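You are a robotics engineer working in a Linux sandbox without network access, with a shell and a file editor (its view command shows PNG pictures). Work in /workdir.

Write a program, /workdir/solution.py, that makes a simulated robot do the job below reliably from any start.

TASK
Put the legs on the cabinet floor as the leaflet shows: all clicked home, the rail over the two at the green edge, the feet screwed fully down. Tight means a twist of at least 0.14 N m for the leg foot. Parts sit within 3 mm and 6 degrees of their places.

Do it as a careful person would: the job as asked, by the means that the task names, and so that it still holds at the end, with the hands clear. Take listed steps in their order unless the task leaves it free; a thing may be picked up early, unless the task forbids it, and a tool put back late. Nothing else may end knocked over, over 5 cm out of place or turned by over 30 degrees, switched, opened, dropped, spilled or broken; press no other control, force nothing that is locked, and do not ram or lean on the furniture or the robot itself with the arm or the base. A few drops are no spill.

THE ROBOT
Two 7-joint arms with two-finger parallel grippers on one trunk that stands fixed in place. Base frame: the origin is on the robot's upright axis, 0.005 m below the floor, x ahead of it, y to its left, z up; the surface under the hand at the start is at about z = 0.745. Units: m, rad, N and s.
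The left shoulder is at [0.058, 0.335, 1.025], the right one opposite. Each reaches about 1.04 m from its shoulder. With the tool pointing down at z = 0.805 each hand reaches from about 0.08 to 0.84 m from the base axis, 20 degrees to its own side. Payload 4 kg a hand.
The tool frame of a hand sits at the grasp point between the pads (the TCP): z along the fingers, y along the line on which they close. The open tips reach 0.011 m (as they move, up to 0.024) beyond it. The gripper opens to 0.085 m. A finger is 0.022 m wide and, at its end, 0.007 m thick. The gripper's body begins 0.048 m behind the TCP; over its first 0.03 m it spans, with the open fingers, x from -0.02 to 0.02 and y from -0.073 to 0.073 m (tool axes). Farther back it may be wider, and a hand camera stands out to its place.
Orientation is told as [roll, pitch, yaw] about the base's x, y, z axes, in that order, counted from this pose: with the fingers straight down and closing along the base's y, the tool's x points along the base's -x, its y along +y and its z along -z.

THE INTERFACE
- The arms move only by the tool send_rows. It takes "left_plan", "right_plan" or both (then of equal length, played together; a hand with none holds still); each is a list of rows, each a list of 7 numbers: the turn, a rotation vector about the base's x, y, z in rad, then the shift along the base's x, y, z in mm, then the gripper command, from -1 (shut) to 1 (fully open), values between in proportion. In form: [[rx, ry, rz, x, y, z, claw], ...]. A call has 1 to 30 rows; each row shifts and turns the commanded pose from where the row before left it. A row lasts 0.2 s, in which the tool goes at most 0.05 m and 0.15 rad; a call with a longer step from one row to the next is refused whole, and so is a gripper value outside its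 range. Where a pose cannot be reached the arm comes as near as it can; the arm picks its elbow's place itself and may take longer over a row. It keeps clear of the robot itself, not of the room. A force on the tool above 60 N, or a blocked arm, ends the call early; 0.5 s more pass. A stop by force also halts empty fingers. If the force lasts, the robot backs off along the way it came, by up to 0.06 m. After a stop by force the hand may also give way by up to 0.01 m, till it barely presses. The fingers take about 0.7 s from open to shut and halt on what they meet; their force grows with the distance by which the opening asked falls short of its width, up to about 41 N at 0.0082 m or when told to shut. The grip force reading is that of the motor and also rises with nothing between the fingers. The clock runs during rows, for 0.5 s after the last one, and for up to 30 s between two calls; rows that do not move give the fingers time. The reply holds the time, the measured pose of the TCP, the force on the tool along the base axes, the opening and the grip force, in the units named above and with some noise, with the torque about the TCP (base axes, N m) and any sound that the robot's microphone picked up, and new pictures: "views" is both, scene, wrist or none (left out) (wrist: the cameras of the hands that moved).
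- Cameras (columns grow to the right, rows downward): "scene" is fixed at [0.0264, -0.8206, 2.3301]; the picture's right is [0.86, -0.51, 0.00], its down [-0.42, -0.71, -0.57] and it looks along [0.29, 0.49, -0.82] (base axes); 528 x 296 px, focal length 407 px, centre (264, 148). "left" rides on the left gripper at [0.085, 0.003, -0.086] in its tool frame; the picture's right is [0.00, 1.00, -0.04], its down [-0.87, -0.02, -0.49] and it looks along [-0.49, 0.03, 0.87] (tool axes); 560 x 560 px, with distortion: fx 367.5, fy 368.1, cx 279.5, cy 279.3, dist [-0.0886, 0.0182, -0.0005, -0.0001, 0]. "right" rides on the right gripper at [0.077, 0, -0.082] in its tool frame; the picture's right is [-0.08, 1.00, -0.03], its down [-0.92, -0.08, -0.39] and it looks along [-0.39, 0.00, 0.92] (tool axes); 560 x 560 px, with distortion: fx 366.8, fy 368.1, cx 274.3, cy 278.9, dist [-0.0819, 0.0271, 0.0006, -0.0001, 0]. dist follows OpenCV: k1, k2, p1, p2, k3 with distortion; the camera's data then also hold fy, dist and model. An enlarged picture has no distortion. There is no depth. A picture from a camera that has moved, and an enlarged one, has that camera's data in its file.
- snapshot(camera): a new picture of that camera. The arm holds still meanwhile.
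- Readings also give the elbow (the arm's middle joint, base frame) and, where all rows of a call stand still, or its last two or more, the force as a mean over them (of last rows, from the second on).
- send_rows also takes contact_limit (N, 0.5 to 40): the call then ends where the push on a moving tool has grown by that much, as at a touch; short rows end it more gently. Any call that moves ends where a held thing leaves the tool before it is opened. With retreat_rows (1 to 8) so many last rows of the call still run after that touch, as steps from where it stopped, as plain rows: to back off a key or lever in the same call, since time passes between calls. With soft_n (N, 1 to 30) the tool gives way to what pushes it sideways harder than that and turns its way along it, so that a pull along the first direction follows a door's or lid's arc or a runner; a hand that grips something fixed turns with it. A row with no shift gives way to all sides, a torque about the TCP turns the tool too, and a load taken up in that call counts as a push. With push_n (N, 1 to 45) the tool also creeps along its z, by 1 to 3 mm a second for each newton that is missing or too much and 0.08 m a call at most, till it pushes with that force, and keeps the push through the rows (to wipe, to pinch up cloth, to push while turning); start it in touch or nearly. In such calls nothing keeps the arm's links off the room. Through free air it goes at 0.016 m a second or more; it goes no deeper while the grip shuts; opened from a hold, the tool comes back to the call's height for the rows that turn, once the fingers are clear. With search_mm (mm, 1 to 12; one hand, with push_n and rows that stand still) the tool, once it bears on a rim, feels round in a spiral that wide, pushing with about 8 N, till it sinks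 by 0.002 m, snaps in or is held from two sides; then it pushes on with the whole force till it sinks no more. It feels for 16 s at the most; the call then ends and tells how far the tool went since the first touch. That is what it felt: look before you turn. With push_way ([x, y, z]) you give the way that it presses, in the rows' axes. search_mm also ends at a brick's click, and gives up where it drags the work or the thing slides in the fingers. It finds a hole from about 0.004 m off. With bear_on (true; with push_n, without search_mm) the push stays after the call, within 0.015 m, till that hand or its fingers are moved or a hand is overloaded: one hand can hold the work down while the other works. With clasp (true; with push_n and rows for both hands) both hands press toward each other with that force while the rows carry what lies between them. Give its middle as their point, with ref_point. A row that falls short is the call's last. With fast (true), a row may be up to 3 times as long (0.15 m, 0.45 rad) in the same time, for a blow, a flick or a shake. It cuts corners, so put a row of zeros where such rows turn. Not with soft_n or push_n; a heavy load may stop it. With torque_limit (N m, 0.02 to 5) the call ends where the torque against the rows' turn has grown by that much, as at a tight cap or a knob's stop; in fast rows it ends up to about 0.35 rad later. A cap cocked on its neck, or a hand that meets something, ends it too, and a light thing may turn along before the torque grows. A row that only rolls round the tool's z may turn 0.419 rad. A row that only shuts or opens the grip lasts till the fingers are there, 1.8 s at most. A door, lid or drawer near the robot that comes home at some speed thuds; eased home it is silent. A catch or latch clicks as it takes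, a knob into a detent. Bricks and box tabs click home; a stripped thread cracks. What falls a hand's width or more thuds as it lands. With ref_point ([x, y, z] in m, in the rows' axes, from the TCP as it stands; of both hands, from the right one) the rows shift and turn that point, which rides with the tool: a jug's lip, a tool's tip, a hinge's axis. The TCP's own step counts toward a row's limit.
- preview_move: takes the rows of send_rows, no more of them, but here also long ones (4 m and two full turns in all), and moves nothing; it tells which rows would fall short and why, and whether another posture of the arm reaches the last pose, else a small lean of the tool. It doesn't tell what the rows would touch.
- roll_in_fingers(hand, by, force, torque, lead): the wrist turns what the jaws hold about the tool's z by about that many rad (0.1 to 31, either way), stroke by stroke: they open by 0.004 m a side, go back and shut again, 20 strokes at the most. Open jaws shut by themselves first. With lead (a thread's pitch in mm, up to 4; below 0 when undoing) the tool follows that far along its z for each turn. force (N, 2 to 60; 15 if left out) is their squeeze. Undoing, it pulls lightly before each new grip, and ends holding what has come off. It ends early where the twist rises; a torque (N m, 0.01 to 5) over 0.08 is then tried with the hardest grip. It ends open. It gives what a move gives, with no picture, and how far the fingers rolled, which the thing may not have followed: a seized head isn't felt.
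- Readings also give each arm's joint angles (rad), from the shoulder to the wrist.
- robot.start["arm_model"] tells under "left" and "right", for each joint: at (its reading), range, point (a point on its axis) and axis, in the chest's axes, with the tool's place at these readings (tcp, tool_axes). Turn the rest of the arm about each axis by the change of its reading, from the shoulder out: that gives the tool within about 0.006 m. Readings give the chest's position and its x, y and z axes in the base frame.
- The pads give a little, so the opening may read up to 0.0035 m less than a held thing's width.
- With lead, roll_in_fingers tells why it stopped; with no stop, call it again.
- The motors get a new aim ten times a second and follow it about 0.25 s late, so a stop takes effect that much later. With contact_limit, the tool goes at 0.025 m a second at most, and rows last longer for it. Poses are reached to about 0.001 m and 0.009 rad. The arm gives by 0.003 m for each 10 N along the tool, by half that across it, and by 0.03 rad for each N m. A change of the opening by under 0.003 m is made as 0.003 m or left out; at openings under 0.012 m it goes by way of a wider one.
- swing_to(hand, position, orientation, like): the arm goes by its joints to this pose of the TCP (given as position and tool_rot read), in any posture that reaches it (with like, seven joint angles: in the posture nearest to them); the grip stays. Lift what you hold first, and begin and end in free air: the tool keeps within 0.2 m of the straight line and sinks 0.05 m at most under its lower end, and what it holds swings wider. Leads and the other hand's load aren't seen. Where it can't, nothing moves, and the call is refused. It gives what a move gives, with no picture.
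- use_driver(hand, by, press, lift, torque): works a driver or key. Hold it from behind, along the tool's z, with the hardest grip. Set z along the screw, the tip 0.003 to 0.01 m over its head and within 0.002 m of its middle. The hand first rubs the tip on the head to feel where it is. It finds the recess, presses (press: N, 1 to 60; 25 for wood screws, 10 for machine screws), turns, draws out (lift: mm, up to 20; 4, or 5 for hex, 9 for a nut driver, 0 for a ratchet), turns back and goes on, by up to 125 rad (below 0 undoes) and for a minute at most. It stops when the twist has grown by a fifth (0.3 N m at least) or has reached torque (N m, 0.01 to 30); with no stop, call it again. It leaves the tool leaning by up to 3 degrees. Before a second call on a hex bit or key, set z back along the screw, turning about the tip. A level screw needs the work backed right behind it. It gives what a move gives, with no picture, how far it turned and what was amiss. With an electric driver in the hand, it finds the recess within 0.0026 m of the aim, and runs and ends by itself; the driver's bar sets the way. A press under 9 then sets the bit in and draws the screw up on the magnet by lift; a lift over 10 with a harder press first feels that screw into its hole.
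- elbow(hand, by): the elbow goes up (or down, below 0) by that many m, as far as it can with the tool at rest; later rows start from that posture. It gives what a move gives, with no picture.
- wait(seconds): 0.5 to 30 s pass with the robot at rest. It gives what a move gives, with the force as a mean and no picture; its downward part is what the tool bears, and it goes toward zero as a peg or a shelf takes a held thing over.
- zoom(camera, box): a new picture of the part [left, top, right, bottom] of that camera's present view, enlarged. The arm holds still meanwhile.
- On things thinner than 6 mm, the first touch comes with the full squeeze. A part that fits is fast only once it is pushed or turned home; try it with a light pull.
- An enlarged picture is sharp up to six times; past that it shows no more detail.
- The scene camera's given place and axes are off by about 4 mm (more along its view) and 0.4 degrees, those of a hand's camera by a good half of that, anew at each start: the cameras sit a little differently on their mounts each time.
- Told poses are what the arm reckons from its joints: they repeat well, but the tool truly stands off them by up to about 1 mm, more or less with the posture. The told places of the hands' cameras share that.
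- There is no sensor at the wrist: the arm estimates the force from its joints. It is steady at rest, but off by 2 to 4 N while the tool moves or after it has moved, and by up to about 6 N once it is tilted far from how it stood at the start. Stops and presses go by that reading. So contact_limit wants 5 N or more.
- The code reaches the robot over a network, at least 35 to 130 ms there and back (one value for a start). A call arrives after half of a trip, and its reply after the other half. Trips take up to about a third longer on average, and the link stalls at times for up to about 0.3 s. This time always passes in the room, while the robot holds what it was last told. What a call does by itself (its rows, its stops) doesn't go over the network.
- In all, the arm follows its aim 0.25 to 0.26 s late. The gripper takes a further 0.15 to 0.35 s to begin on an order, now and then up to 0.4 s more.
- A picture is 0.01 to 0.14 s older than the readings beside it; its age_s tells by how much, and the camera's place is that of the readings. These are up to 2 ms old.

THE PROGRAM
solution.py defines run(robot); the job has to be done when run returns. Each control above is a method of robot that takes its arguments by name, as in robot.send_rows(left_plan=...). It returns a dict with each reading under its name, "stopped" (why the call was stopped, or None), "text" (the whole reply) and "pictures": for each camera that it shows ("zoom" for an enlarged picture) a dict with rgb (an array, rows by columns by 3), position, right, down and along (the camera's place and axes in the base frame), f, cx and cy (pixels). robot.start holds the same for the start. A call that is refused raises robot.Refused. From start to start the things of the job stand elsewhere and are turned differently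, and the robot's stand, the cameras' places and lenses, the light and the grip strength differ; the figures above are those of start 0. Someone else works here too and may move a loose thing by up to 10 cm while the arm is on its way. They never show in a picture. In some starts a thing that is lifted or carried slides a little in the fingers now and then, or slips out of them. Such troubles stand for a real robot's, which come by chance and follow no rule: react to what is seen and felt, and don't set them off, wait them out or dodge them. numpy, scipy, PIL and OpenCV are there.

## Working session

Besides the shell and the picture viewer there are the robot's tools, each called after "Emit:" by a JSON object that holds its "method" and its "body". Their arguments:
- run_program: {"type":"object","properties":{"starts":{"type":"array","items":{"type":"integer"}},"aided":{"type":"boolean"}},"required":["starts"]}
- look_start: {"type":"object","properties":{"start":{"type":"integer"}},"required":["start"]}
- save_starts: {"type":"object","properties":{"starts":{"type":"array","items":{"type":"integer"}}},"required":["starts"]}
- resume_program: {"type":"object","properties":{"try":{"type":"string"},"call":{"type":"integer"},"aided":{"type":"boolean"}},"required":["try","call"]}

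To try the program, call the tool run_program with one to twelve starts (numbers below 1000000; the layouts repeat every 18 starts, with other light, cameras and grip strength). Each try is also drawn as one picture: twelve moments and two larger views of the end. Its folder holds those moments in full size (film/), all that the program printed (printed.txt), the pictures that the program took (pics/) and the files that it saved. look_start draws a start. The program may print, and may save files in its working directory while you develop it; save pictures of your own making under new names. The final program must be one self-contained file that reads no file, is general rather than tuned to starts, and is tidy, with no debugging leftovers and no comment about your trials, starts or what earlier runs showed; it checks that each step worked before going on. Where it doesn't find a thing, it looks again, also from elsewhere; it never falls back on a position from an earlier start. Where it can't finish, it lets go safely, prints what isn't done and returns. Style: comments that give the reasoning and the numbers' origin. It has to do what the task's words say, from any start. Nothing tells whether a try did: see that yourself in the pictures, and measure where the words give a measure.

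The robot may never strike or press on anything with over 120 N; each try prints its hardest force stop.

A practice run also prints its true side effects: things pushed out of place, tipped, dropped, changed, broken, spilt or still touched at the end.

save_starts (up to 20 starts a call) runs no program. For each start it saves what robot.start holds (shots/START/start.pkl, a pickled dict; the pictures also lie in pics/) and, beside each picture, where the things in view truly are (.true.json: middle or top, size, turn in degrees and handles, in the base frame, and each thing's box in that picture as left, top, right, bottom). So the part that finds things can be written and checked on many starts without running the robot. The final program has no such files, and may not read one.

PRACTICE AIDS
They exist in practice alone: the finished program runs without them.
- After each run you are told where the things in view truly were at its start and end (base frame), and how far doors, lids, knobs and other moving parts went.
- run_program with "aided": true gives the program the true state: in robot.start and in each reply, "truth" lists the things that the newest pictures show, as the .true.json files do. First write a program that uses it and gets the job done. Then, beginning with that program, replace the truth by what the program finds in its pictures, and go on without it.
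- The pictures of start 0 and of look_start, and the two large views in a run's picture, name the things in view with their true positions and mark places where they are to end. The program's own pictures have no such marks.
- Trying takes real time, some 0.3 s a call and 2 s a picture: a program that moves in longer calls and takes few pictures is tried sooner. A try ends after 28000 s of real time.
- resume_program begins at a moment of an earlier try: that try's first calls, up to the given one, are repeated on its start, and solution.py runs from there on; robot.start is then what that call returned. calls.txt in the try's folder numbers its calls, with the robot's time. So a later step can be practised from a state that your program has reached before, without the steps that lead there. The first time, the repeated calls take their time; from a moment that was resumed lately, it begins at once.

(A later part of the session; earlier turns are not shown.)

```bash
cd /workdir && cat src/30_motion.py src/40_bench.py
```

```text
# ------------------------------------------------------------------- arms

ROW_SHIFT, ROW_TURN, MOST_ROWS = 0.045, 0.14, 30  # just inside send_rows' limits
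# stretch: shoulder to wrist; roll, bend, twist: joints 5 to 7, signed as on the left arm.
Posture = namedtuple("Posture", "stretch roll bend twist joints")


def lean_and_yaw(tool):
    """Split a tool's orientation into a yaw and the lean that follows it."""
    lean = shortest_turn(-UP, tool[:3, 2])
    level = frame(rotvec=-lean) @ tool @ DOWNWARD
    return lean, np.arctan2(level[1, 0], level[0, 0])


def tool_pose(position, yaw, lean=(0, 0, 0)):
    return frame(position, lean) @ spin(yaw) @ DOWNWARD


class Link:
    """The robot, with its newest readings and the sounds heard so far."""

    def __init__(self, robot):
        self.robot, self.readings, self.sounds = robot, robot.start, []

    def call(self, control, **arguments):
        try:
            reply = getattr(self.robot, control)(**arguments)
        except self.robot.Refused as refusal:
            raise Mishap(f"{control} was refused: {refusal}") from refusal
        if "left_position" in reply:
            self.readings = reply
        if reply.get("heard"):
            self.sounds.append(str(reply["heard"]))
        return reply


class Hand:
    def __init__(self, link, name):
        self.link, self.name = link, name
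        self.side = 1 if name == "left" else -1
        model = link.robot.start["arm_model"][name]
        shoulder, elbow, wrist = np.array(model["point"])[[1, 3, 5]]
        self.shoulder = shoulder + link.readings["chest position"]
        self.upper_arm, self.forearm = norm(elbow - shoulder), norm(wrist - elbow)
        self.tool_length = norm(model["tcp"] - wrist)
        self.full_stretch = self.upper_arm + self.forearm - 3 * MM  # elbow still bent by 10 degrees
        self.claw = 1.0
        self.correction = np.eye(4)  # of the camera's told pose
        self.load = None  # the thing held, with its pose in tool axes
        self.camera = inv(self.pose()) @ self.look().told

    def read(self, key):
        return np.array(self.link.readings[f"{self.name}_{key}"], float)

    def gap(self):
        return float(self.read("finger_gap"))

    def pose(self):
        turn = Rotation.from_euler("xyz", self.read("tool_rot")).as_rotvec()
        return frame(self.read("position"), turn) @ DOWNWARD

    def look(self):
        picture = self.link.call("snapshot", camera=self.name)["pictures"][self.name]
        return View(picture, self.name, self.pose(), self.gap(), self.correction)

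    def held(self):
        """The load as it is now, in the base frame."""
        return self.load.at(self.pose() @ self.load.pose)

    def to_wrist(self, tools):
        return tools[..., :3, 3] - self.tool_length * tools[..., :3, 2] - self.shoulder

    def bearing(self, point):
        return np.arctan2(point[1] - self.shoulder[1], point[0] - self.shoulder[0])

    def posture(self, tools):
        """The arm's posture at one tool pose or many, with the elbow straight up."""
        x, y, z = (tools[..., :3, i] for i in range(3))
        wrist = self.to_wrist(tools)
        stretch, a, b = norm(wrist, axis=-1), self.upper_arm, self.forearm
        at_shoulder, at_wrist = (
            np.arccos(np.clip((stretch ** 2 + p * p - q * q) / (2 * stretch * p), -1, 1))
            for p, q in ((a, b), (b, a)))
        slope, outward = np.arcsin(wrist[..., 2] / stretch), unit(wrist * (1, 1, 0))
        droop = (at_wrist - slope)[..., None]
        forearm = outward * np.cos(droop) - UP * np.sin(droop)
        elbow_axis, wrist_axis = np.cross(UP, outward), unit(np.cross(forearm, z))
        roll = np.arctan2(dot(np.cross(elbow_axis, wrist_axis), forearm),
                          dot(elbow_axis, wrist_axis))
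        bend = angle_between(forearm, z)
        twist = np.arctan2(-dot(wrist_axis, x), -dot(wrist_axis, y))
        joints = [-self.side * np.arctan2(wrist[..., 1], wrist[..., 0]),
                  np.pi / 2 - slope - at_shoulder, 0, at_shoulder + at_wrist,
                  self.side * roll, bend, self.side * twist]
        return Posture(stretch, roll, bend, twist, joints)

    def strain(self, tools, slack=0.0):
        """How awkward tool poses are: near 0 for an upright hand in mid reach, and
        infinite near a joint's end, a straight wrist, the trunk or the other arm.
        slack (rad) is how much nearer to these ends the joints may go."""
        stretch, roll, bend, twist, _ = self.posture(tools)
        wrist = self.to_wrist(tools) + self.shoulder
        cost = (2 * angle_between(tools[..., :3, 2], -UP) ** 2 + 2 * ramp(bend, 0.7, 0.3)
                + ramp(stretch, self.full_stretch - 0.03, self.full_stretch)
                + ramp(abs(twist), 0, 2.7) ** 2 + ramp(abs(roll), 1, 2))
        barred = ((stretch > self.full_stretch + 1e-5) | (stretch < 0.3 - slack / 5)
                  | (bend < 0.3 - slack / 3) | (bend > 1.9 + slack / 3)
                  | (abs(twist) > 2.7 + slack) | (abs(roll) > 2 + slack)
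                  | (wrist[..., 0] < 0.26 - slack / 5) | (self.side * wrist[..., 1] < -0.3))
        return np.where(barred, np.inf, cost)

    def leaned(self, tool, stretch, pivot=None):
        """The pose, leaned about pivot (the TCP) just enough to need no more stretch."""
        pivot = tool[:3, 3] if pivot is None else pivot
        step = about(pivot, unit(np.cross(pivot - self.shoulder, UP)) * 0.25 * DEG)
        for _ in range(240):
            if norm(self.to_wrist(tool)) <= stretch:
                break
            tool = step @ tool
        return tool

    def viewpoint(self, target, distance, turn=0.0, lean=(0, 0, 0)):
        """A tool pose that shows target 14 degrees above the picture's middle,
        clear of the fingers. At turn 0 the camera is on the hand's far side:
        joint 7 is then mid range, and leaning out for reach steepens the view."""
        pose = tool_pose((0, 0, 0), self.bearing(target) + np.pi + turn, lean)
        sight = np.array([0, -np.sin(14 * DEG), np.cos(14 * DEG)]) * distance
        pose[:3, 3] = target - apply(pose @ self.camera, sight)
        return self.leaned(pose, self.full_stretch - 0.03, target)

    def send(self, rows, **options):
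        reply = self.link.call("send_rows", **{f"{self.name}_plan": rows}, **options)
        if self.load is not None and self.claw < 0 and self.gap() < 5 * MM:
            raise Mishap(f"the {self.load.kind} slipped out of the fingers")
        return reply

    def follow(self, poses, **options):
        """Go through these poses in straight lines. Returns why it stopped, or None."""
        rows, here = [], self.pose()
        for pose in poses:
            shift, turn = pose[:3, 3] - here[:3, 3], rotvec_of(pose @ inv(here))
            count = int(max(norm(shift) / ROW_SHIFT, norm(turn) / ROW_TURN)) + 1
            rows += [[*(turn / count).tolist(), *(shift / count / MM).tolist(), self.claw]] * count
            here = pose
        for first in range(0, len(rows), MOST_ROWS):
            stopped = self.send(rows[first:first + MOST_ROWS], **options)["stopped"]
            if stopped:
                return stopped
        return None

    def move(self, *poses, **options):
        """Like follow, for moves that should meet nothing."""
        stopped = self.follow(poses, **options)
        if stopped:
            raise Mishap(stopped)
        if apart(self.pose(), poses[-1]) > 6 * MM:
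            raise Mishap(f"the {self.name} arm fell short")

    def stay(self, rows, **options):
        return self.send([[0.0] * 6 + [self.claw]] * rows, **options)

    def set_gap(self, gap):
        self.claw = float(np.clip(2 * gap / FULL_GAP - 1, -1, 1))
        self.stay(1)

    def swing(self, tool):
        """Go by the joints, which also brings the elbow back up."""
        angles = Rotation.from_matrix((tool @ DOWNWARD)[:3, :3]).as_euler("xyz")
        self.link.call("swing_to", hand=self.name, position=tool[:3, 3].tolist(),
                       orientation=angles.tolist(),
                       like=[float(angle) for angle in self.posture(tool).joints])

    def route(self, start, goal, height, straighten):
        """Three lists of poses: up to height, across, and down to goal. The hand
        yaws the way round that keeps joint 7 in its range. With straighten it
        points straight down in mid-way, where the wrist is always well bent."""
        (lean_a, yaw_a), (lean_b, yaw_b) = lean_and_yaw(start), lean_and_yaw(goal)
        a, b = (np.append(p[:2, 3], max(p[2, 3], height)) for p in (start, goal))
        stretch = np.clip(max(norm(self.to_wrist(p)) for p in (start, goal)) + 1e-6,
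                          self.full_stretch - 0.015, self.full_stretch + 1e-6)

        def upright(p, q, yaw, lean):
            line = np.linspace(p, q, int(np.ceil(norm(q - p) / 0.04)) + 1)[1:]
            return [self.leaned(tool_pose(point, yaw, lean), stretch) for point in line]

        def across(yaw):
            swing = 2 * (norm(lean_a) + norm(lean_b)) if straighten else norm(lean_b - lean_a)
            count = int(max(norm(b - a) / 0.04, np.hypot(yaw, swing) / 0.125)) + 1
            way = []
            for t in np.arange(1, count + 1) / count:
                shares = np.maximum([1 - 2 * t, 2 * t - 1], 0) if straighten else (1 - t, t)
                lean = lean_a * shares[0] + lean_b * shares[1]
                way.append(self.leaned(tool_pose(a + (b - a) * t, yaw_a + yaw * t, lean), stretch))
            return way

        yaw = wrap(yaw_b - yaw_a)
        twists = np.unwrap(self.posture(np.array([start] + across(yaw))).twist)
        return (upright(start[:3, 3], a, yaw_a, lean_a),
                across(yaw + 2 * np.pi * round(twists[-1] / (2 * np.pi))),
                upright(b, goal[:3, 3], yaw_b, lean_b))


# -------------------------------------------------------------- the table

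ORDER = ("holder", "leg", "rail", "foot")  # the leaflet's steps
PLACES = {"holder": SITES, "leg": SITES, "rail": [(0, SITES[0][1])], "foot": SITES}
# How a part can rest, from the faces of its hull: (tilt of its axis, turn about
# that axis) in degrees. The second list holds what only a fall brings about.
RESTS = ([("holder", 0, 0), ("leg", 0, 0), ("leg", 86, 90), ("foot", 0, 0)],
         [("holder", 63, 0), ("holder", 107, 0), ("holder", 124, 90), ("holder", 180, 0),
          ("foot", 62, 90), ("foot", 90, 90), ("foot", 180, 0)])
FOUND = 0.4  # share of a thing's edges that has to show; chance gives about a quarter
LIKELY, CERTAIN = 0.55, 0.85  # outline scores: a wrong shape reaches about a half


def best_views(views, point, count):
    """The nearest of the views that show the surroundings of a point."""
    around = point + level_grid(0.04, 0.04, 0.02).reshape(-1, 3)
    return sorted(views, key=lambda v: norm(v.eye - point) - v.shows(around).mean())[:count]


class Bench:
    """What is known of the things on the table."""

    def __init__(self, panel_pose, scale, views):
        self.scale, self.shapes = scale, make_shapes(scale)
        self.panel = self.thing("panel", panel_pose)
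        self.table = panel_pose[2, 3] - (PANEL_THICKNESS * scale + MAT_THICKNESS) * MM
        # The work area: y away from the robot, x along the table's front edge.
        self.area = panel_pose @ rise(self.table - panel_pose[2, 3])
        self.area = self.area @ spin(np.pi * (panel_pose[0, 1] < 0))
        self.leaflet, self.mat = [], []  # none or one each
        self.loose = []
        self.placed = set()  # (kind, site) of the parts that sit at their places
        self.fast = set()  # those of them that have clicked home or are tight
        top = apply(panel_pose, level_grid(0.15, 0.1, 0.01).reshape(-1, 3))
        ratios = [(view.colour(top) + 3) / (self.wood(view) + 3) for view in views]
        self.grey = np.median(np.log(ratios) @ (-1, 0, 1))
        self.find_green_edge(views)
        self.find_mat(views)

    def thing(self, kind, pose):
        return Thing(kind, self.shapes[kind], pose)

    def seat(self, kind, site):
        """A part as it sits when it is home."""
        offset = np.array([*site, SEAT[kind]]) * self.scale * MM
        return self.thing(kind, self.panel.pose @ frame(offset))

    def mounted(self):
        return [self.seat(*entry) for entry in sorted(self.placed)]

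    def open_sites(self, kind):
        return [site for site in PLACES[kind] if (kind, site) not in self.placed]

    def grounded(self, points):
        """The points, brought to the height of the panel or the table under them."""
        own = apply(inv(self.panel.pose), points)[..., :2] / (self.scale * MM)
        height = np.where((np.abs(own) < PANEL_HALF).all(-1), self.panel.pose[2, 3], self.table)
        return np.concatenate([points[..., :2], height[..., None]], axis=-1)

    def grid(self, step):
        """Points over the whole top of the table, which is some 1.25 x 0.72 m."""
        return self.grounded(apply(self.area, level_grid(0.68, 0.4, step) + (0, 0.14, 0)))

    def wood(self, view):
        points = level_grid(0.56, 0.28, 0.01).reshape(-1, 3) + (0, 0.11, 0)
        return view.colour(apply(self.area, points[np.abs(points[:, 0]) > 0.24]))

    def sort_tones(self, views, known=()):
        for view in views:
            hidden = view.cover(self.mat) & ~view.cover([self.thing("panel top", self.panel.pose)])
            hidden |= view.cover([*self.leaflet, *self.mounted(), *known])
            view.sort_tones(self.wood(view), self.grey, hidden)

    def find_mat(self, views):
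        """The dark mat under the panel: what is left of the two together when
        all that is narrower than 0.14 m, which is any part, is trimmed off."""
        self.sort_tones(views)
        grid = apply(self.area, level_grid(0.3, 0.26, 2 * MM) + UP * MAT_THICKNESS * MM)
        under = self.panel.distance(grid) < 5 * MM
        both = np.uint8((chart(views, grid, "dark") > 0.45) | under)
        both = cv2.morphologyEx(both, cv2.MORPH_CLOSE, np.ones((5, 5), np.uint8))
        both = cv2.morphologyEx(both, cv2.MORPH_OPEN, np.ones((71, 71), np.uint8), borderValue=0)
        points = grid[both > 0]
        rim = Piece(points[cv2.convexHull(np.float32(points[:, :2]), returnPoints=False)[:, 0]])
        self.mat = [Thing("mat", Shape([rim], [], []), np.eye(4))]

    def find_green_edge(self, views):
        """Turn the panel's frame so that the green label, 11 mm from an edge, is at -y."""
        label = (level_grid(55, 4, 2).reshape(-1, 3) + (0, 11 - PANEL_HALF[1], 0)) * self.scale * MM

        def greenness(pose):
            points = apply(pose, label)
            colours = [view.colour(points) for view in views if view.shows(points).mean() > 0.3]
            return np.median(np.log(np.add(colours, 3)) @ (-1, 2, -1)) if colours else 0

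        self.panel.pose = max(self.panel.pose, self.panel.pose @ spin(np.pi), key=greenness)

    def find_leaflet(self, views):
        """The leaflet stands on the table, leaning back by 30 degrees."""
        def sheet(position, yaw, scale=1.0):
            pose = frame(position, UP * yaw) @ frame(rotvec=(60 * DEG, 0, 0))
            return Thing("leaflet", leaflet_shape(scale), pose)

        self.leaflet = []
        self.sort_tones(views, [self.panel])
        rough = [sheet((0.8, 0, self.table), yaw) for yaw in np.arange(-120, -59, 6) * DEG]
        found = match_outline(views, rough, 0.025, level_grid(0.2, 0.45, 0.02).reshape(-1, 3))[0][1]
        yaw = np.arctan2(found.pose[1, 0], found.pose[0, 0])
        fine = [sheet(found.pose[:3, 3], yaw + turn, scale)
                for turn in np.arange(-4, 5, 2) * DEG for scale in np.arange(0.925, 1.11, 0.03)]
        score, found = match_outline(views, fine, 0.008,
                                     level_grid(0.03, 0.03, 0.005).reshape(-1, 3))[0]
        self.leaflet = [found] if score > LIKELY - 0.15 else []  # its print reaches near the edge
        note("leaflet", score, found.pose[:3, 3])

    def refine(self, views, thing):
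        """Fit a roughly placed part to the views. Returns (score, part)."""
        spread = [5 * MM, 5 * MM, 3 * MM, 4 * DEG, 4 * DEG, 10 * DEG]
        motion, _ = fit_edges(views, [[thing]], frame(thing.middle()), spread, 5 * MM)
        thing = thing.at(motion @ thing.pose)
        if thing.tilt() < (2 if thing.kind == "rail" else 5) * DEG:  # within the fit's scatter
            thing.pose = about(thing.middle(), shortest_turn(thing.pose[:3, 2], UP)) @ thing.pose
        # Pale is told by its colour, which the cameras blur more than brightness.
        return match_outline(views, [thing], (3 if thing.shape.dark else 6) * MM)[0]

    def find_rail(self, views):
        self.sort_tones(views)
        grid = self.grid(0.012)
        spots = grid[chart(views, grid + UP * 0.009, "pale") > 0.4]
        spots = spots[self.panel.distance(spots) > 0.01]
        if not len(spots):
            return []
        middle = np.median(spots, axis=0)
        rails = [self.thing("rail", frame(middle, UP * yaw)) for yaw in turns(7.5, 180)]
        found = match_outline(views, rails, 0.012, spots - middle)[0][1]
        rails = [found.at(found.pose @ spin(turn)) for turn in np.arange(-6, 7, 1.5) * DEG]
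        found = match_outline(views, rails, 0.005, level_grid(0.016, 0.016, 0.004).reshape(-1, 3))
        found = self.refine(views, found[0][1])
        note("rail", found[0])
        return [found]

    def identify(self, views, spots):
        """The small part that best explains the dark patch over these spots: (score, part)."""
        middle = spots.mean(0)
        views = best_views(views, middle + UP * 0.02, 4)
        results = []
        for rests in RESTS:
            ranked = []
            for kind, tilt, turn in rests:
                yaws = turns(12) if tilt % 180 else turns(12, 180) if kind == "holder" else [0]
                lying = frame(rotvec=(tilt * DEG, 0, 0)) @ spin(turn * DEG)
                things = [self.thing(kind, spin(yaw) @ lying).set_on(middle) for yaw in yaws]
                ranked += match_outline(views, things, 5 * MM, spots - middle)[:2]
            least = max(max(score for score, _ in ranked) - 0.2, LIKELY - 0.15)
            results += [self.refine(views, thing) for score, thing in ranked if score > least]
            if any(score > CERTAIN for score, _ in results):
                break
        note("   ", [(t.kind, round(t.tilt() / DEG), round(float(s), 2)) for s, t in results])
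        return max(results, key=lambda entry: entry[0], default=(0, None))

    def find_small_parts(self, views):
        """Look for dark patches of a part's size at half a part's height."""
        self.sort_tones(views)
        grid = self.grid(4 * MM)
        dark = chart(views, grid + UP * 0.017, "dark")
        patches = cv2.GaussianBlur(dark, (0, 0), 2) - cv2.GaussianBlur(dark, (0, 0), 12)
        patches *= cv2.GaussianBlur(dark, (0, 0), 2) > 0.6
        found = []
        while patches.max() > 0.4:
            peak = grid[np.unravel_index(patches.argmax(), patches.shape)]
            near = (norm((grid - peak)[..., :2], axis=-1) < 0.06) & (patches > 0.3)
            score, thing = self.identify(views, grid[near])
            note("patch", peak, patches.max(), near.sum(), score, thing and thing.kind)
            if score > LIKELY and all(norm(thing.middle() - t.middle()) > 0.03 for _, t in found):
                found.append((score, thing))
                near = thing.distance(grid + UP * 0.017) < 0.012
            patches[near | (norm(grid - peak, axis=-1) < 0.01)] = 0
        return found

    def find_parts(self, views):
        found = self.find_small_parts(views)
        if self.open_sites("rail"):
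            found += [entry for entry in self.find_rail(views) if entry[0] > LIKELY]
        found = [thing for _, thing in sorted(found, key=lambda entry: -entry[0])]
        self.loose = [thing for kind in ORDER
                      for thing in [t for t in found if t.kind == kind][:len(self.open_sites(kind))]]

    def track_panel(self, views, shift=2 * MM, turn=0.3 * DEG):
        """Fit the panel and all that is fast on it to the views; it creeps on its
        mat while it is worked on. Returns the share of the edges that was found."""
        def seats(kind):
            return [self.seat(kind, site) for site in PLACES[kind] if (kind, site) in self.fast]

        holes = [self.thing("holes", self.panel.pose @ frame(np.append(site, 0) * self.scale * MM))
                 for site in self.open_sites("holder")]
        layers = [seats("foot") + seats("leg") + seats("holder"), [self.panel] + holes]
        unsure = [self.seat(*entry) for entry in self.placed - self.fast]
        views = [view.without(self.loose + unsure + seats("rail")) for view in views]
        motion, share = fit_edges(views, layers, self.panel.pose, [shift, shift, 0, 0, 0, turn],
                                  shift + 3 * MM)
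        note("track panel", (motion @ self.panel.pose - self.panel.pose)[:2, 3] / MM, rotvec_of(motion)[2] / DEG, share)
        if share > FOUND:
            self.panel.pose = motion @ self.panel.pose
        return share

    def find_panel(self, views):
        """Find the panel again, wherever it may have been pushed."""
        self.mat = []
        for view in views:
            view.sort_tones(self.wood(view), self.grey, view.cover(self.leaflet))
        found = self.panel
        for reach, step, turn, band in ((0.14, 0.02, 6, 0.025), (0.024, 0.004, 1, 0.007)):
            panels = [found.at(found.pose @ spin(n * turn * DEG)) for n in range(-6, 7)]
            shifts = level_grid(reach, reach, step).reshape(-1, 3)
            found = match_outline(best_views(views, found.middle(), 6), panels, band, shifts)[0][1]
        self.panel, self.loose = found, []
        if self.track_panel(views, 6 * MM, 2 * DEG) < FOUND:
            raise Mishap("the panel is not to be seen")
        self.find_mat(views)

    def find_placed(self, views):
        """See which parts sit at their places without being fast yet."""
        self.placed = set(self.fast)
        self.sort_tones(views)
        for kind in [kind for kind in ORDER if self.open_sites(kind)][:1]:
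            for site in self.open_sites(kind):
                seat = self.seat(kind, site)
                lifts = np.arange(0, ENTRY[kind] + 1, 2)[:, None] * UP * MM
                score, _ = match_outline(best_views(views, seat.middle(), 6), [seat], 4 * MM, lifts)[0]
                note("placed?", kind, site, score)
                if score > LIKELY + 0.1:
                    self.placed.add((kind, site))

    def obstacles(self, but=None):
        things = [self.panel, *self.leaflet, *self.mounted(), *self.loose]
        return [t for t in things if but is None or t.kind != but.kind or apart(t.pose, but.pose) > 0.025]

    def look_again(self, view, part):
        """How a loose part has shifted and turned on the table since it was last seen."""
        view = view.without(thing for thing in self.loose if thing is not part)
        self.sort_tones([view])
        turned = [part.at(about(part.middle(), UP * turn * DEG) @ part.pose)
                  for turn in ((0, -6, 6, -12, 12) if part.kind == "holder" or part.tilt() > 0.3 else [0])]
        score, found = match_outline([view], turned, 4 * MM,
                                     level_grid(0.021, 0.021, 3 * MM).reshape(-1, 3))[0]
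        if match_outline([view], [part], 4 * MM)[0][0] > 0.85 * score:
            found = part
        motion, share = fit_edges([view], [[found]], frame(found.middle()),
                                  [3 * MM, 3 * MM, 0, 0, 0, 4 * DEG], 4 * MM)
        motion = motion @ found.pose @ inv(part.pose)
        note("look again", part.kind, score, share, (apply(motion, part.middle()) - part.middle()) / MM, rotvec_of(motion)[2] / DEG)
        note_picture("again", view, [part.at(motion @ part.pose)])
        if share < FOUND:
            raise Mishap(f"the {part.kind} is no longer where it was")
        return motion

    def height_over_seat(self, view, kind, site):
        """How far over its seat a part at its site is seen to sit."""
        self.track_panel([view])
        seat = self.seat(kind, site)
        view = view.without(self.loose)
        fits = []
        for lift in np.arange(0, 13, 4) * MM:
            motion, share = fit_edges([view], [[seat.at(rise(lift) @ seat.pose)]], seat.pose,
                                      [0.1 * MM, 0.1 * MM, 4 * MM, 0, 0, 0], 3 * MM)
            fits.append((share, lift + motion[2, 3]))
        share, lift = max(fits)
        note("height", kind, site, share, lift / MM)
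        note_picture("height", view, [seat.at(rise(lift) @ seat.pose), self.panel])
        if share < FOUND:
            raise Mishap(f"the {kind} does not sit at its place")
        return lift
```

```bash
cd /workdir && cat src/50_plan.py
```

```text
# --------------------------------------------------------------- planning

# Where a part can be gripped, in mm: the width there, the height of the zone's
# middle, the height of a wider ledge under it, the slants (degrees between the
# fingers and the part's axis) that pass its wider places, and the directions
# round the axis if it is not round there. The first zone is the one to press by.
Zone = namedtuple("Zone", "width middle ledge slants sides")
ZONES = {
    "holder": [Zone(43.4, 24, 14, (0, 90), None), Zone(56, 11.5, None, (45, 180), (0, 180)),
               Zone(70, 11.5, None, (45, 180), (90, 270))],
    "leg": [Zone(33, 72, 62, (0, 90), None), Zone(33, 30, None, (75, 150), None)],
    "rail": [Zone(14, 15, 9, (0, 30), (0, 180))],
    "foot": [Zone(55, 28, None, (0, 180), None)],
}
ROUND = ("leg", "foot")
# The most slant with which a part is put straight to its place. A holder's pegs
# leave no room for the doubt that a slanted grip brings.
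MOST_SLANT = {"holder": 16 * DEG, "leg": 70 * DEG, "rail": 31 * DEG, "foot": 31 * DEG}
# play: between an open finger and the part; depth: of the part's axis behind the
# tips; room: left to other things. SNUG is for when nothing else will do.
Fit = namedtuple("Fit", "play depth room")
EASY, SNUG = Fit(7 * MM, 9 * MM, 3 * MM), Fit(4 * MM, 6 * MM, 1 * MM)
HOVER = 0.07  # from here a hand's camera sees all of the part it is about to take

Grip = namedtuple("Grip", "pose zone slant width opening")  # pose: the tool's, in the part's axes
# start: the tool's pose as it grips; goal: the part as it is to be let go;
# site: None where that is only a stop on its way.
Plan = namedtuple("Plan", "cost hand part grip start goal site", defaults=(None, None))


def cost_of(plan):
    return plan.cost


class Planner:
    def __init__(self, bench, hands):
        self.bench, self.hands = bench, hands
        self.dice, self.whim = np.random.default_rng(0), 0.0  # whim varies a plan that failed

    def grip(self, zone, slant=0.0, fit=EASY):
        size = self.bench.scale * MM
        width, height = zone.width * size, zone.middle * size
        if zone.ledge:  # the finger's lowest corner stays 2 mm over it
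            height = max(height, zone.ledge * size + 2 * MM + fit.depth * np.cos(slant)
                         + PAD_HALF * abs(np.sin(slant)))
        pose = rise(height) @ pitch(slant) @ DOWNWARD @ rise(fit.depth - tip_reach(width))
        return Grip(pose, zone, slant, width, min(width + 2 * fit.play, FULL_GAP))

    def room(self, tools, balls, things):
        """For each tool pose, how far balls that ride with the tool keep from the
        things, and how far from the table."""
        centres = balls[:, :3] @ tools[:, :3, :3].transpose(0, 2, 1) + tools[:, None, :3, 3]
        gaps = np.min([thing.distance(centres) for thing in things], axis=0) - balls[:, 3]
        return gaps.min(1), (centres[..., 2] - balls[:, 3]).min(1) - self.bench.table

    def crowding(self, tools, grip, fit, part):
        """The cost of the hand's nearness to other things as it comes, grips and
        leaves; infinite where it would touch them."""
        balls = gripper_balls(grip.opening, grip.width)
        balls[balls[:, 3] > 0.015, 3] += 2 * fit.room  # the hand's body is known less well
        balls = np.vstack([balls, balls - (0, 0, HOVER / 2, 0),
                           gripper_balls(FULL_GAP) - (0, 0, HOVER, 0)])
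        to_things, to_table = self.room(tools, balls, self.bench.obstacles(but=part))
        return np.where(np.minimum(to_things, to_table) < fit.room, np.inf,
                        ramp(to_things, 0.015, 0) + ramp(to_table, 0.008, 0))

    def picks(self, hand, part, fit):
        """Plans without a goal yet: the ways in which a hand can take a part."""
        up, best = part.pose[2, :3], {}
        for zone in ZONES[part.kind]:
            sides = (np.array(zone.sides) * DEG if zone.sides
                     else np.arctan2(up[1], up[0]) * (abs(up[2]) < 0.9) + turns(15 if abs(up[2]) > 0.9 else 4))
            spins = np.array([spin(side) for side in sides])
            for slant in np.arange(-172.5, 181, 7.5):
                if not zone.slants[0] <= abs(slant) <= zone.slants[1]:
                    continue
                grip = self.grip(zone, slant * DEG, fit)
                tools = part.pose @ spins @ grip.pose
                costs = hand.strain(tools) + self.whim * self.dice.random(len(tools))
                able = np.flatnonzero(np.isfinite(costs) & (tools[:, 2, 2] < -0.4))
                if len(able):
                    costs[able] += self.crowding(tools[able], grip, fit, part)
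                for i in able[np.isfinite(costs[able])]:
                    # Once a round part is held, it is all one from which side it was taken.
                    side = 0 if part.kind in ROUND else sides[i]
                    plan = Plan(costs[i], hand, part, grip._replace(pose=spin(side) @ grip.pose), tools[i])
                    best[zone, slant, side] = min(plan, best.get((zone, slant, side), plan), key=cost_of)
        return list(best.values())

    def top_grip(self, part):
        """A plan to grip a part along its axis, as it sits at its site."""
        grip, plans = self.grip(ZONES[part.kind][0]), []
        for hand in self.hands:
            tools = np.array([hand.leaned(part.pose @ spin(side) @ grip.pose, hand.full_stretch,
                                          part.middle()) for side in turns(30)])
            lean = angle_between(tools[:, :3, 2], -UP)
            costs = hand.strain(tools) + self.crowding(tools, grip, SNUG, part) + 50 * lean
            costs += apart(hand.pose(), part.pose)  # rather the hand that is there already
            if np.isfinite(costs.min()) and lean[0] < 8 * DEG:
                plans.append(Plan(costs.min(), hand, part, grip, tools[costs.argmin()]))
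        if not plans:
            raise Mishap(f"no hand reaches the {part.kind} from above")
        return min(plans, key=cost_of)

    def way(self, hand, start, goal, gap, load=None, but=None):
        """The lowest route that passes 2 cm clear of everything, or None. A part
        that slips out has the less to fall. Unknown things may have been put in
        the way, so it is never lower than a lying part is high."""
        balls = gripper_balls(gap)
        if load is not None:
            balls = np.vstack([balls, load.balls()])
        things = self.bench.obstacles(but)
        low = min(start[2, 3], goal[2, 3])
        for height in np.arange(low, max(low, self.bench.table + 0.4) + MM, 0.02):
            for straighten in (False, True):
                up, across, down = hand.route(start, goal, height, straighten)
                tools = np.array([start] + up + across + down)
                if np.isinf(hand.strain(tools[1:], slack=0.3)).any():
                    continue
                to_things, to_table = self.room(tools, balls, things)
                level = slice(len(up), len(up) + len(across) + 1)
                if (to_things[level].min() > 0.02 and to_table[level].min() > 0.055
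                        and to_things.min() >= min(0, to_things[0], to_things[-1]) - 2 * MM):
                    return list(tools[1:])
        return None

    def pair(self, picks, goals, goal_costs, fit, site=None):
        """The cheapest pairings of one hand's picks of one part with goal poses."""
        if not picks:
            return []
        hand, part = picks[0].hand, picks[0].part
        tools = goals[None] @ np.array([pick.grip.pose for pick in picks])[:, None]
        costs = hand.strain(tools) + np.array([pick.cost for pick in picks])[:, None] + goal_costs
        cheapest = np.argsort(costs, axis=None)[:min(150, np.isfinite(costs).sum())]
        pairs, plans = list(zip(*np.unravel_index(cheapest, costs.shape))), []
        for zone in ZONES[part.kind]:
            some = [(i, j) for i, j in pairs if picks[i].grip.zone is zone]
            if some:
                extra = self.crowding(tools[tuple(zip(*some))], picks[some[0][0]].grip, fit, part)
                plans += [picks[i]._replace(cost=costs[i, j] + more, goal=part.at(goals[j]), site=site)
                          for (i, j), more in zip(some, extra) if np.isfinite(more)]
        return sorted(plans, key=cost_of)[:4]

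    def can_carry(self, plan):
        return self.way(plan.hand, plan.start, self.before_goal(plan), plan.grip.width,
                        plan.part.at(inv(plan.grip.pose)), plan.part)

    def before_goal(self, plan):
        """Where the hand stops for a look: its camera then sees the goal past the part."""
        lift = 0.035 + (ENTRY[plan.part.kind] * self.bench.scale * MM if plan.site else 0.02)
        return plan.hand.leaned(rise(lift) @ plan.goal.pose @ plan.grip.pose, plan.hand.full_stretch)

    def direct_plan(self, parts, fit):
        """A plan that takes one of the parts straight to a site. The sites that
        only one hand reaches go first, so that no part need change hands for them."""
        plans = []
        for part, hand in itertools.product(parts, self.hands):
            kind = part.kind
            picks = [pick for pick in self.picks(hand, part, fit)
                     if pick.grip.zone is ZONES[kind][0] and abs(pick.grip.slant) < MOST_SLANT[kind]]
            for site in self.bench.open_sites(kind):
                seat = self.bench.seat(kind, site).pose
                goals = np.array([seat @ spin(yaw) for yaw in turns(15 if kind in ROUND else 180)])
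                remoteness = max(norm(seat[:3, 3] - other.shoulder) for other in self.hands)
                plans += self.pair(picks, goals, -20 * remoteness, fit, site)
        return next(filter(self.can_carry, sorted(plans, key=cost_of)[:20]), None)

    def free_spots(self, part, hand):
        """Places on the panel or the bare table, well in from its edges, where a part
        can be set down: (cost, place). Near an open site and roomy is cheap."""
        bench = self.bench
        spots = apply(bench.area, level_grid(0.48, 0.18, 0.03).reshape(-1, 3) + (0, 0.09, 0))
        spots = bench.grounded(spots)
        rims = bench.grounded(spots[:, None] + level_grid(0.06, 0.06, 0.06).reshape(-1, 3))
        others = [thing for thing in bench.obstacles(but=part) if thing is not bench.panel]
        room = np.min([np.ones(len(spots))] + [t.distance(spots + UP * 0.04) for t in others], axis=0)
        seats = [bench.seat(part.kind, site).pose[:2, 3] for site in bench.open_sites(part.kind)]
        costs = 5 * norm(spots[:, None, :2] - seats, axis=2).min(1) + 2 * ramp(room, 0.1, 0.05)
        costs[(np.ptp(rims[..., 2], axis=1) > 0) | (room < 0.05)
              | (norm(spots - hand.shoulder, axis=1) > 0.85)] = np.inf
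        chosen = []
        while len(chosen) < 6 and np.isfinite(costs).any():
            chosen.append((costs.min(), spots[costs.argmin()]))
            costs[norm(spots - chosen[-1][1], axis=1) < 0.08] = np.inf
        return chosen

    def resting_plans(self, picks, fit):
        """Plans that set a part down on a free spot, as near upright as may be. Let
        go at a tilt of 20 degrees, a holder or a foot still stands up by itself."""
        if not picks:
            return []
        hand, part = picks[0].hand, picks[0].part
        rests = {(0, 0)} | {rest[1:] for rest in RESTS[0] + RESTS[1] if rest[0] == part.kind}
        if part.kind in ("holder", "foot"):
            rests |= {(20, 0), (20, 90)}
        lying = [part.at(frame(rotvec=(way * DEG, 0, 0)) @ spin(turn * DEG)).set_on(np.zeros(3))
                 for tilt, turn in rests if tilt * DEG < part.tilt() + 0.3 for way in {tilt, -tilt}]
        poses = np.array([spin(yaw) @ thing.pose for thing in lying for yaw in turns(15)])
        others = [t for t in self.bench.obstacles(but=part) if t is not self.bench.panel]
        plans = []
        for spot_cost, spot in self.free_spots(part, hand):
            goals = frame(spot) @ poses
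            # A lying part is taken from its top end, which had better point at the arm.
            away = poses[:, :3, 2] @ unit((spot - hand.shoulder) * (1, 1, 0))
            costs = spot_cost + 4 * angle_between(poses[:, :3, 2], UP) + 2 * away
            if others:
                costs[self.room(goals, part.balls(), others)[0] < 0.015] = np.inf
            plans += self.pair(picks, goals, costs, fit)[:1]
        return plans

    def relay_plan(self, parts, fit):
        """A plan that brings one of the parts to where it can be taken better."""
        plans = [plan for part, hand in itertools.product(parts, self.hands)
                 for plan in self.resting_plans(self.picks(hand, part, fit), fit)]
        fallback = None
        for plan in filter(self.can_carry, sorted(plans, key=cost_of)[:12]):
            was, plan.part.pose = plan.part.pose, plan.goal.pose
            sequel = self.direct_plan([plan.part], EASY)
            plan.part.pose = was
            if sequel:
                return plan
            fallback = fallback or plan
        return fallback

    def next_plan(self, kind):
        parts = [thing for thing in self.bench.loose if thing.kind == kind]
        for fit in (EASY, SNUG):
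            plan = self.direct_plan(parts, fit) or self.relay_plan(parts, fit)
            if plan:
                return plan
        raise Mishap(f"no {kind} can be taken" if parts else f"no {kind} is to be seen")
```

```bash
cd /workdir && cat src/60_job.py src/90_debug.py build.py
```

```text
# ---------------------------------------------------------------- the job

TABLE_MIDDLE = np.array([0.56, 0.0, 0.76])  # where to look first: mid reach, on the table
HIGH = 0.97  # a hand at this height passes over all but the leaflet
TOUCH = 6  # N; just over the error of the force reading
PUSH = 45  # N; the most that a push fit takes
TIGHT = 0.21  # N m; half as much again as asked, for the error of the reading
MOST_MISHAPS, MOST_IN_A_ROW = 30, 8


class Job:
    def __init__(self, robot):
        self.link = Link(robot)
        self.hands = [Hand(self.link, name) for name in ("left", "right")]
        self.bench = self.planner = None

    # Moving about

    def park(self, hand):
        """Out of the other arm's way, off the table's front corner."""
        place = (0.36, hand.side * 0.52, 1.08)
        rest = tool_pose(place, hand.bearing(place) + np.pi)
        if apart(hand.pose(), rest) > 0.01:
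            way = self.planner and self.planner.way(hand, hand.pose(), rest, hand.gap())
            if way:
                hand.follow(way)
            elif hand.pose()[2, 3] < HIGH:
                hand.follow(hand.route(hand.pose(), rest, HIGH, False)[0], contact_limit=15)
            hand.swing(rest)

    def take_turn(self, hand):
        for other in self.hands:
            if other is not hand:
                self.park(other)

    def travel(self, hand, goal):
        self.take_turn(hand)
        way = self.planner.way(hand, hand.pose(), goal, hand.gap(), hand.load)
        if way is None and hand.load is None:
            self.park(hand)
            way = self.planner.way(hand, hand.pose(), goal, hand.gap())
        if way is None:
            raise Mishap(f"the {hand.name} hand finds no clear way")
        hand.move(*way)

    def look_from(self, hand, tool):
        self.take_turn(hand)
        hand.move(*itertools.chain(*hand.route(hand.pose(), tool, HIGH, False)))
        return hand.look()

    # Looking round

    def panel_views(self, hand, middle):
        """Views of the panel from five sides: (distance, turn, outward lean)."""
        outward = unit((middle - hand.shoulder) * (1, 1, 0))
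        return [self.look_from(hand, hand.viewpoint(middle, distance, turn, outward * lean))
                for distance, turn, lean in ((0.38, -2.4, 0), (0.38, -1.2, 0.4), (0.33, 0, 0),
                                             (0.38, 1.2, -0.4), (0.38, 2.4, 0))]

    def side_views(self, hand, middle, offset):
        """Six overlapping views of the table on a hand's side of the panel."""
        targets = [np.array([x + offset, middle[1] + hand.side * (y - abs(offset)), middle[2]])
                   for x, y in ((0.45, 0.3), (0.65, 0.3), (0.85, 0.3),
                                (0.85, 0.52), (0.65, 0.52), (0.45, 0.52))]
        return [self.look_from(hand, hand.viewpoint(target, 0.41)) for target in targets]

    def first_sight(self):
        hand = self.hands[0]
        for x, y in ((0, 0), (0, 0.17), (0, -0.17), (0.12, 0), (-0.1, 0), (0, 0.34), (0, -0.3)):
            view = self.look_from(hand, hand.viewpoint(TABLE_MIDDLE + (x, y, 0), 0.45))
            found = match_hole_pattern(view, TABLE_MIDDLE[2])
            if found:
                return found
        raise Mishap("the panel is not to be seen")

    def feel_height(self, hand, point):
        """The height at which the shut fingertips touch the panel at a point. Cameras
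        that point down can't tell their own offset along the tool from this height."""
        tool = tool_pose(point + UP * tip_reach(0), hand.bearing(point) + np.pi)
        self.take_turn(hand)
        hand.set_gap(0)
        hand.move(*itertools.chain(*hand.route(hand.pose(), rise(0.012) @ tool, HIGH, False)))
        hand.stay(3)
        unloaded = hand.read("contact_force")[2]
        touched = hand.follow([rise(z) @ tool for z in np.arange(0.011, -0.012, -MM)],
                              contact_limit=TOUCH)
        hand.stay(3)
        give = (hand.read("contact_force")[2] - unloaded) * 0.3 * MM  # the arm's give per N
        height = hand.pose()[2, 3] - tip_reach(0)
        note("feel", hand.name, height, give, point[2], hand.read("contact_force"), unloaded)
        hand.move(hand.leaned(rise(0.15) @ tool, hand.full_stretch - 0.015))
        hand.set_gap(FULL_GAP)
        if not touched:
            raise Mishap("the panel is not where it was seen")
        return height

    def get_bearings(self):
        for hand in self.hands:
            self.park(hand)
        panel, scale = self.first_sight()
        views = [view for hand in self.hands for view in self.panel_views(hand, panel[:3, 3])]
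        panel, scale, _ = calibrate(views, panel, scale, height_doubt=1)
        panel[2, 3] = np.mean([self.feel_height(hand, panel[:3, 3]) for hand in self.hands[::-1]])
        panel, scale, corrections = calibrate(views, panel, scale, height_doubt=0.1 * MM)
        note("panel", panel[:3, 3], rotvec_of(panel)[2] / DEG, scale, [c[:3, 3] / MM for c in corrections.values()])
        for hand in self.hands:
            hand.correction = corrections[hand.name]
        for view in views:
            view.correct(corrections[view.hand_name])
        self.bench = Bench(panel, scale, views)
        self.planner = Planner(self.bench, self.hands)
        self.survey(views)

    def survey(self, panel_views=(), attempt=0):
        """Find everything anew; each further attempt looks from a little elsewhere."""
        bench, views = self.bench, list(panel_views)
        for hand in self.hands:
            if not panel_views:
                views += self.panel_views(hand, bench.panel.pose[:3, 3])
            views += self.side_views(hand, bench.panel.pose[:3, 3], (0, 0.05, -0.05)[attempt % 3])
        note_views("survey", views, bench)
        if not panel_views:
            bench.find_panel(views)
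        bench.find_leaflet(views)
        bench.find_placed(views)
        bench.find_parts(views)
        note_parts(bench)

    # Taking and leaving

    def hover(self, plan):
        """Bring the open hand before a part, and look at it."""
        hand = plan.hand
        self.travel(hand, hand.leaned(plan.start @ rise(-HOVER), hand.full_stretch,
                                      plan.part.middle()))
        return hand.look()

    def grasp(self, hand, tool, grip, kind):
        hand.set_gap(grip.opening)
        way = [hand.leaned(tool @ rise(-back), hand.full_stretch, tool[:3, 3])
               for back in (HOVER - 0.01, 0.03, 0)]
        stopped = hand.follow(way, contact_limit=TOUCH + 3)
        note("grasp", stopped, (hand.pose() - tool)[:3, 3] / MM)
        if apart(hand.pose(), tool) > 4 * MM:
            raise Mishap(f"the fingers met something on their way to the {kind}")
        hand.set_gap(0)
        note("gap", hand.gap(), grip.width, hand.read("contact_force"))
        if not -6 * MM < hand.gap() - grip.width < 3 * MM:  # the pads give by up to 3.5 mm
            raise Mishap(f"the fingers missed the {kind}")

    def let_go(self, hand):
        """Open the fingers, draw them back, and open them fully."""
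        hand.load = None
        hand.set_gap(hand.gap() + 2 * EASY.play)
        tool = hand.pose()
        hand.follow([hand.leaned(tool @ rise(-back), hand.full_stretch, tool[:3, 3])
                     for back in (0.01, 0.03, HOVER)])
        hand.set_gap(FULL_GAP)

    def look_at_load(self, hand, view):
        """See how the part sits in the fingers: it may have slid down or turned
        between the pads, but it stays centred between them."""
        tool, held = hand.pose(), hand.held()
        pads = tool @ rise(tip_reach(hand.gap()) - EASY.depth)
        spread = [3 * MM, 0.7 * MM, 3 * MM, 1 * DEG, 5 * DEG, 1 * DEG]
        if held.kind == "holder":
            spread[5] = 5 * DEG  # its socket is round
        best = 0, held
        for slide, turn in itertools.product((0, 7 * MM, 14 * MM), (0, -12 * DEG, 12 * DEG)):
            guess = held.at(rise(-slide) @ pads @ pitch(turn) @ inv(pads) @ held.pose)
            motion, share = fit_edges([view], [[guess]], pads, spread, 5 * MM)
            if share > best[0] + 0.05:
                best = share, guess.at(motion @ guess.pose)
            if share > CERTAIN:
                break
        share, seen = best
        note("in hand", held.kind, share, (inv(pads) @ seen.pose @ inv(held.pose) @ pads)[:3, 3] / MM, rotvec_of(inv(pads) @ seen.pose @ inv(held.pose) @ pads) / DEG)
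        note_picture("load", view, [seen])
        if share < FOUND:
            raise Mishap(f"the {held.kind} does not sit right in the fingers")
        hand.load = seen.at(inv(tool) @ seen.pose)

    def aim(self, hand, goal):
        """The tool pose that brings the load to a goal; a round part may be at any turn."""
        held = hand.held().pose
        if goal.kind in ROUND:
            motion = (frame(goal.pose[:3, 3], shortest_turn(held[:3, 2], goal.pose[:3, 2]))
                      @ frame(-held[:3, 3]))
        else:
            motion = goal.pose @ inv(held)
        return motion @ hand.pose()

    def lower(self, hand, goal, entry):
        """Lower the load from over its goal till it rests. Returns how far it is short."""
        tool = self.aim(hand, goal)
        first, *rest = (hand.leaned(rise(lift) @ tool, hand.full_stretch, goal.pose[:3, 3] + UP * lift)
                        for lift in np.linspace(entry + 6 * MM, -4 * MM, 4))
        hand.move(rise(0.015) @ first, first)
        stopped = hand.follow(rest, contact_limit=TOUCH)
        short = hand.held().pose[2, 3] - goal.pose[2, 3]
        note("lower", bool(stopped), short / MM, (hand.pose() - tool)[:2, 3] / MM, hand.read("contact_force"), self.link.sounds)
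        return short

    def set_down(self, hand):
        """After a mishap: put the load on a free spot, else on what is under it."""
        held = hand.held()
        grip = self.planner.grip(ZONES[held.kind][0])._replace(pose=inv(hand.load.pose))
        plans = self.planner.resting_plans([Plan(0, hand, held, grip, hand.pose())], SNUG)
        plan = next(filter(self.planner.can_carry, sorted(plans, key=cost_of)), None)
        if plan:
            self.travel(hand, self.planner.before_goal(plan))
        hand.follow([rise(self.bench.table - hand.held().lowest()) @ hand.pose()],
                    contact_limit=TOUCH)

    # The steps

    def bring(self, kind):
        """Bring a part to its site, or a step nearer to it."""
        plan = self.planner.next_plan(kind)
        hand, part, bench = plan.hand, plan.part, self.bench
        note("PLAN", self.link.readings["time"], hand.name, kind, part.middle(), "slant", plan.grip.slant / DEG, "to", plan.site or plan.goal.middle(), "cost", plan.cost)
        motion = bench.look_again(self.hover(plan), part)
        part.pose = motion @ part.pose
        if apart(motion @ plan.start, plan.start) > 5 * MM or norm(rotvec_of(motion)) > 5 * DEG:
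            return  # it has moved, so the plan is made again
        self.grasp(hand, motion @ plan.start, plan.grip, kind)
        hand.load = part.at(inv(hand.pose()) @ motion @ plan.start @ inv(plan.grip.pose))
        bench.loose.remove(part)
        self.link.sounds.clear()
        self.travel(hand, self.planner.before_goal(plan))
        if plan.site:
            self.insert(plan)
        else:
            self.look_at_load(hand, hand.look())
            self.lower(hand, plan.goal, 5 * MM)
            self.let_go(hand)
            bench.loose.append(plan.goal)

    def insert(self, plan):
        """Put the load into its site, and press it home if the grip is fit for that."""
        hand, kind, bench = plan.hand, plan.part.kind, self.bench
        entry = ENTRY[kind] * bench.scale * MM
        on_panel = inv(bench.panel.pose) @ plan.goal.pose
        for _ in range(3):
            view = hand.look()
            self.look_at_load(hand, view)
            note_picture("site", view, [bench.panel, *bench.mounted()])
            if bench.track_panel([view.without([hand.held()])]) < FOUND:
                raise Mishap("the panel is no longer where it was")
            short = self.lower(hand, plan.goal.at(bench.panel.pose @ on_panel), entry)
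            if kind == "holder":  # its pegs' tips enter too little to be felt
                entered = self.press(hand)
            else:
                entered = short < (5 * MM if kind == "rail" else entry - 6 * MM)
            if entered:
                break
            hand.move(self.planner.before_goal(plan))
        else:
            raise Mishap(f"the {kind} does not go into its place")
        bench.placed.add((kind, plan.site))
        done = kind in ("holder", "rail")
        if not done and abs(plan.grip.slant) < (10 * DEG if kind == "leg" else 1 * DEG):
            done = self.fasten(hand, kind)
        self.let_go(hand)
        if done:
            self.check(hand, kind, plan.site)

    def press(self, hand):
        """Push straight down. Returns whether the part has clicked."""
        for _ in range(2):
            reply = hand.stay(4, push_n=PUSH, push_way=(-UP).tolist())
            note("press", reply["stopped"], hand.pose()[:3, 3], hand.read("contact_force"), self.link.sounds)
            if any("snap" in sound or "click" in sound for sound in self.link.sounds):
                return True
        return False

    def screw(self, hand):
        """Turn a foot down. Returns whether it has come tight; that takes three turns."""
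        hand.load = None
        for _ in range(2):
            reply = self.link.call("roll_in_fingers", hand=hand.name, by=31, torque=TIGHT,
                                   lead=THREAD_PITCH * self.bench.scale)
            note("screw", reply["stopped"], reply.get("fingers rolled"), hand.pose()[:3, 3], hand.read("torque"), self.link.sounds)
            if reply["stopped"]:
                return "torque asked" in reply["stopped"]
        return False

    def fasten(self, hand, kind):
        return self.screw(hand) if kind == "foot" else self.press(hand)

    def check(self, hand, kind, site):
        """Look whether a part that felt or sounded fast is down on its seat."""
        if kind == "rail":
            self.travel(hand, hand.viewpoint(self.bench.seat(kind, site).middle(), 0.33))
        else:
            hand.follow([hand.leaned(hand.pose() @ frame((0.03, 0, 0)), hand.full_stretch - 0.01)])
        lift = self.bench.height_over_seat(hand.look(), kind, site)
        if lift > 3.5 * MM:
            raise Mishap(f"the {kind} stands {lift / MM:.0f} mm over its seat")
        self.bench.fast.add((kind, site))

    def finish(self, kind, site):
        """Grip a part that sits at its site from above, and make it fast."""
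        plan = self.planner.top_grip(self.bench.seat(kind, site))
        hand = plan.hand
        note("FINISH", self.link.readings["time"], hand.name, kind, site)
        if kind != "rail":
            was = self.bench.panel.pose
            lift = self.bench.height_over_seat(self.hover(plan), kind, site)
            self.grasp(hand, rise(lift) @ self.bench.panel.pose @ inv(was) @ plan.start, plan.grip, kind)
            done = self.fasten(hand, kind)
            self.let_go(hand)
            if not done and kind == "foot":
                raise Mishap("the foot has not come tight")
        self.check(hand, kind, site)

    def undone(self):
        return [(kind, site) for kind in ORDER for site in PLACES[kind]
                if self.bench is None or (kind, site) not in self.bench.fast]

    def step(self):
        kind = self.undone()[0][0]
        waiting = self.bench.placed - self.bench.fast
        if waiting:
            self.finish(*min(waiting))
        else:
            self.bring(kind)

    def clear_hands(self):
        for hand in self.hands:
            if hand.load is not None and hand.gap() > 5 * MM:
                try:
                    self.set_down(hand)
                except Mishap as mishap:
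                    print(f"While setting a part down: {mishap}.")
            if hand.claw < 1:
                self.let_go(hand)
        for hand in self.hands:
            self.park(hand)

    def work(self):
        mishaps, in_a_row, upset = 0, 0, False
        for _ in range(150):
            left = len(self.undone())
            if not left or mishaps >= MOST_MISHAPS or in_a_row >= MOST_IN_A_ROW:
                break
            try:
                if upset:
                    self.clear_hands()
                if self.bench is None:
                    self.get_bearings()
                elif upset:
                    self.survey(attempt=in_a_row - 1)
                upset = False
                self.planner.whim = 0.5 * max(in_a_row - 1, 0)
                self.step()
                note_state(self)
            except Mishap as mishap:
                print(f"Looking again, because {mishap}.")
                mishaps, in_a_row, upset = mishaps + 1, in_a_row + 1, True
            if len(self.undone()) < left:
                in_a_row = 0
        self.clear_hands()


def run(robot):
    job = Job(robot)
    job.work()
    for kind, (x, y) in job.undone():
        print(f"Not done: the {kind} at ({x}, {y}) mm from the panel's middle.")
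    if not job.undone():
        print("All parts are home and the feet are tight.")


# DEBUG ONLY
import pickle, time, traceback
np.set_printoptions(suppress=True, precision=4, linewidth=250)
_n = [0]; _calls = [0]; _log = []
def print(*a):
    _log.append(' '.join(str(x) for x in a))
def note(*a):
    print(f'[{_calls[0]}]', *[np.round(x, 4 if np.abs(x).max() < 1.5 else 1) if isinstance(x, (float, np.ndarray, np.floating)) else x for x in a])
def _pack(v):
    d = dict(v.__dict__); d.pop('tones'); d['rgb'] = cv2.imencode('.png', d['rgb'])[1]; d['clear'] = cv2.imencode('.png', d['clear'])[1]; return d
def note_picture(name, view, things):
    _n[0] += 1; print(f'      pic {_n[0]:03d}_{name}')
    pickle.dump((_pack(view), [(t.kind, t.pose) for t in things], _bench(_job[0].bench)), open(f'd{_n[0]:03d}_{name}.pkl', 'wb'))
def _bench(b):
    return dict(scale=b.scale, panel=b.panel.pose, table=b.table, area=b.area, grey=b.grey, placed=set(b.placed), fast=set(b.fast), loose=[(t.kind, t.pose) for t in b.loose],
                leaflet=[(t.shape.solids[0].half[0] / 0.21, t.pose) for t in b.leaflet], mat=[t.shape.solids[0].vertices for t in b.mat])
def note_views(name, views, bench):
    _n[0] += 1; print(f'      views {_n[0]:03d}_{name}')
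    pickle.dump(([_pack(v) for v in views], _bench(bench)), open(f'd{_n[0]:03d}_{name}.pkl', 'wb'))
def note_parts(bench):
    print('PARTS', *[f'{t.kind[0]}{np.round(t.middle(), 3)}T{t.tilt() / DEG:.0f}' for t in bench.loose], 'placed', bench.placed - bench.fast)
def note_state(job):
    pass
_job = [None]
_call = Link.call
def _counted(self, control, **k):
    _calls[0] += 1
    r = _call(self, control, **k)
    if r.get('heard') and r['heard'] != 'snap': note('HEARD', r['heard'], control)
    if r.get('stopped') and 'as much as was asked' not in r['stopped'] and control == 'send_rows': note('STOPPED', r['stopped'])
    return r
Link.call = _counted
_init = Job.__init__
def _init2(self, robot):
    _job[0] = self; _init(self, robot)
Job.__init__ = _init2
_run = run
def run(robot):
    import builtins
    t = time.process_time()
    try:
        _run(robot)
    except Exception:
        print(traceback.format_exc()[-900:])
    finally:
        open('log.txt', 'w').write('\n'.join(_log) + '\n')
        builtins.print('\n'.join(l[:150] for l in _log if not l.startswith(('[', '  ', 'PARTS')))[-900:], 'cpu %.0f' % (time.process_time() - t))
import glob,re,sys
final='final' in sys.argv
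s=''.join(open(f).read() for f in sorted(glob.glob('/workdir/src/[0-8]*.py' if final else '/workdir/src/*.py')))
if final: s=re.sub(r'^ *note(_\w+)?\(.*\n','',s,flags=re.M)
for a in sys.argv[1:]:
    if '=' in a: s+='\n'+a+'\n'
open('/workdir/solution.py','w').write(s); compile(s,'solution.py','exec'); print(len(s.splitlines()),'lines')
```

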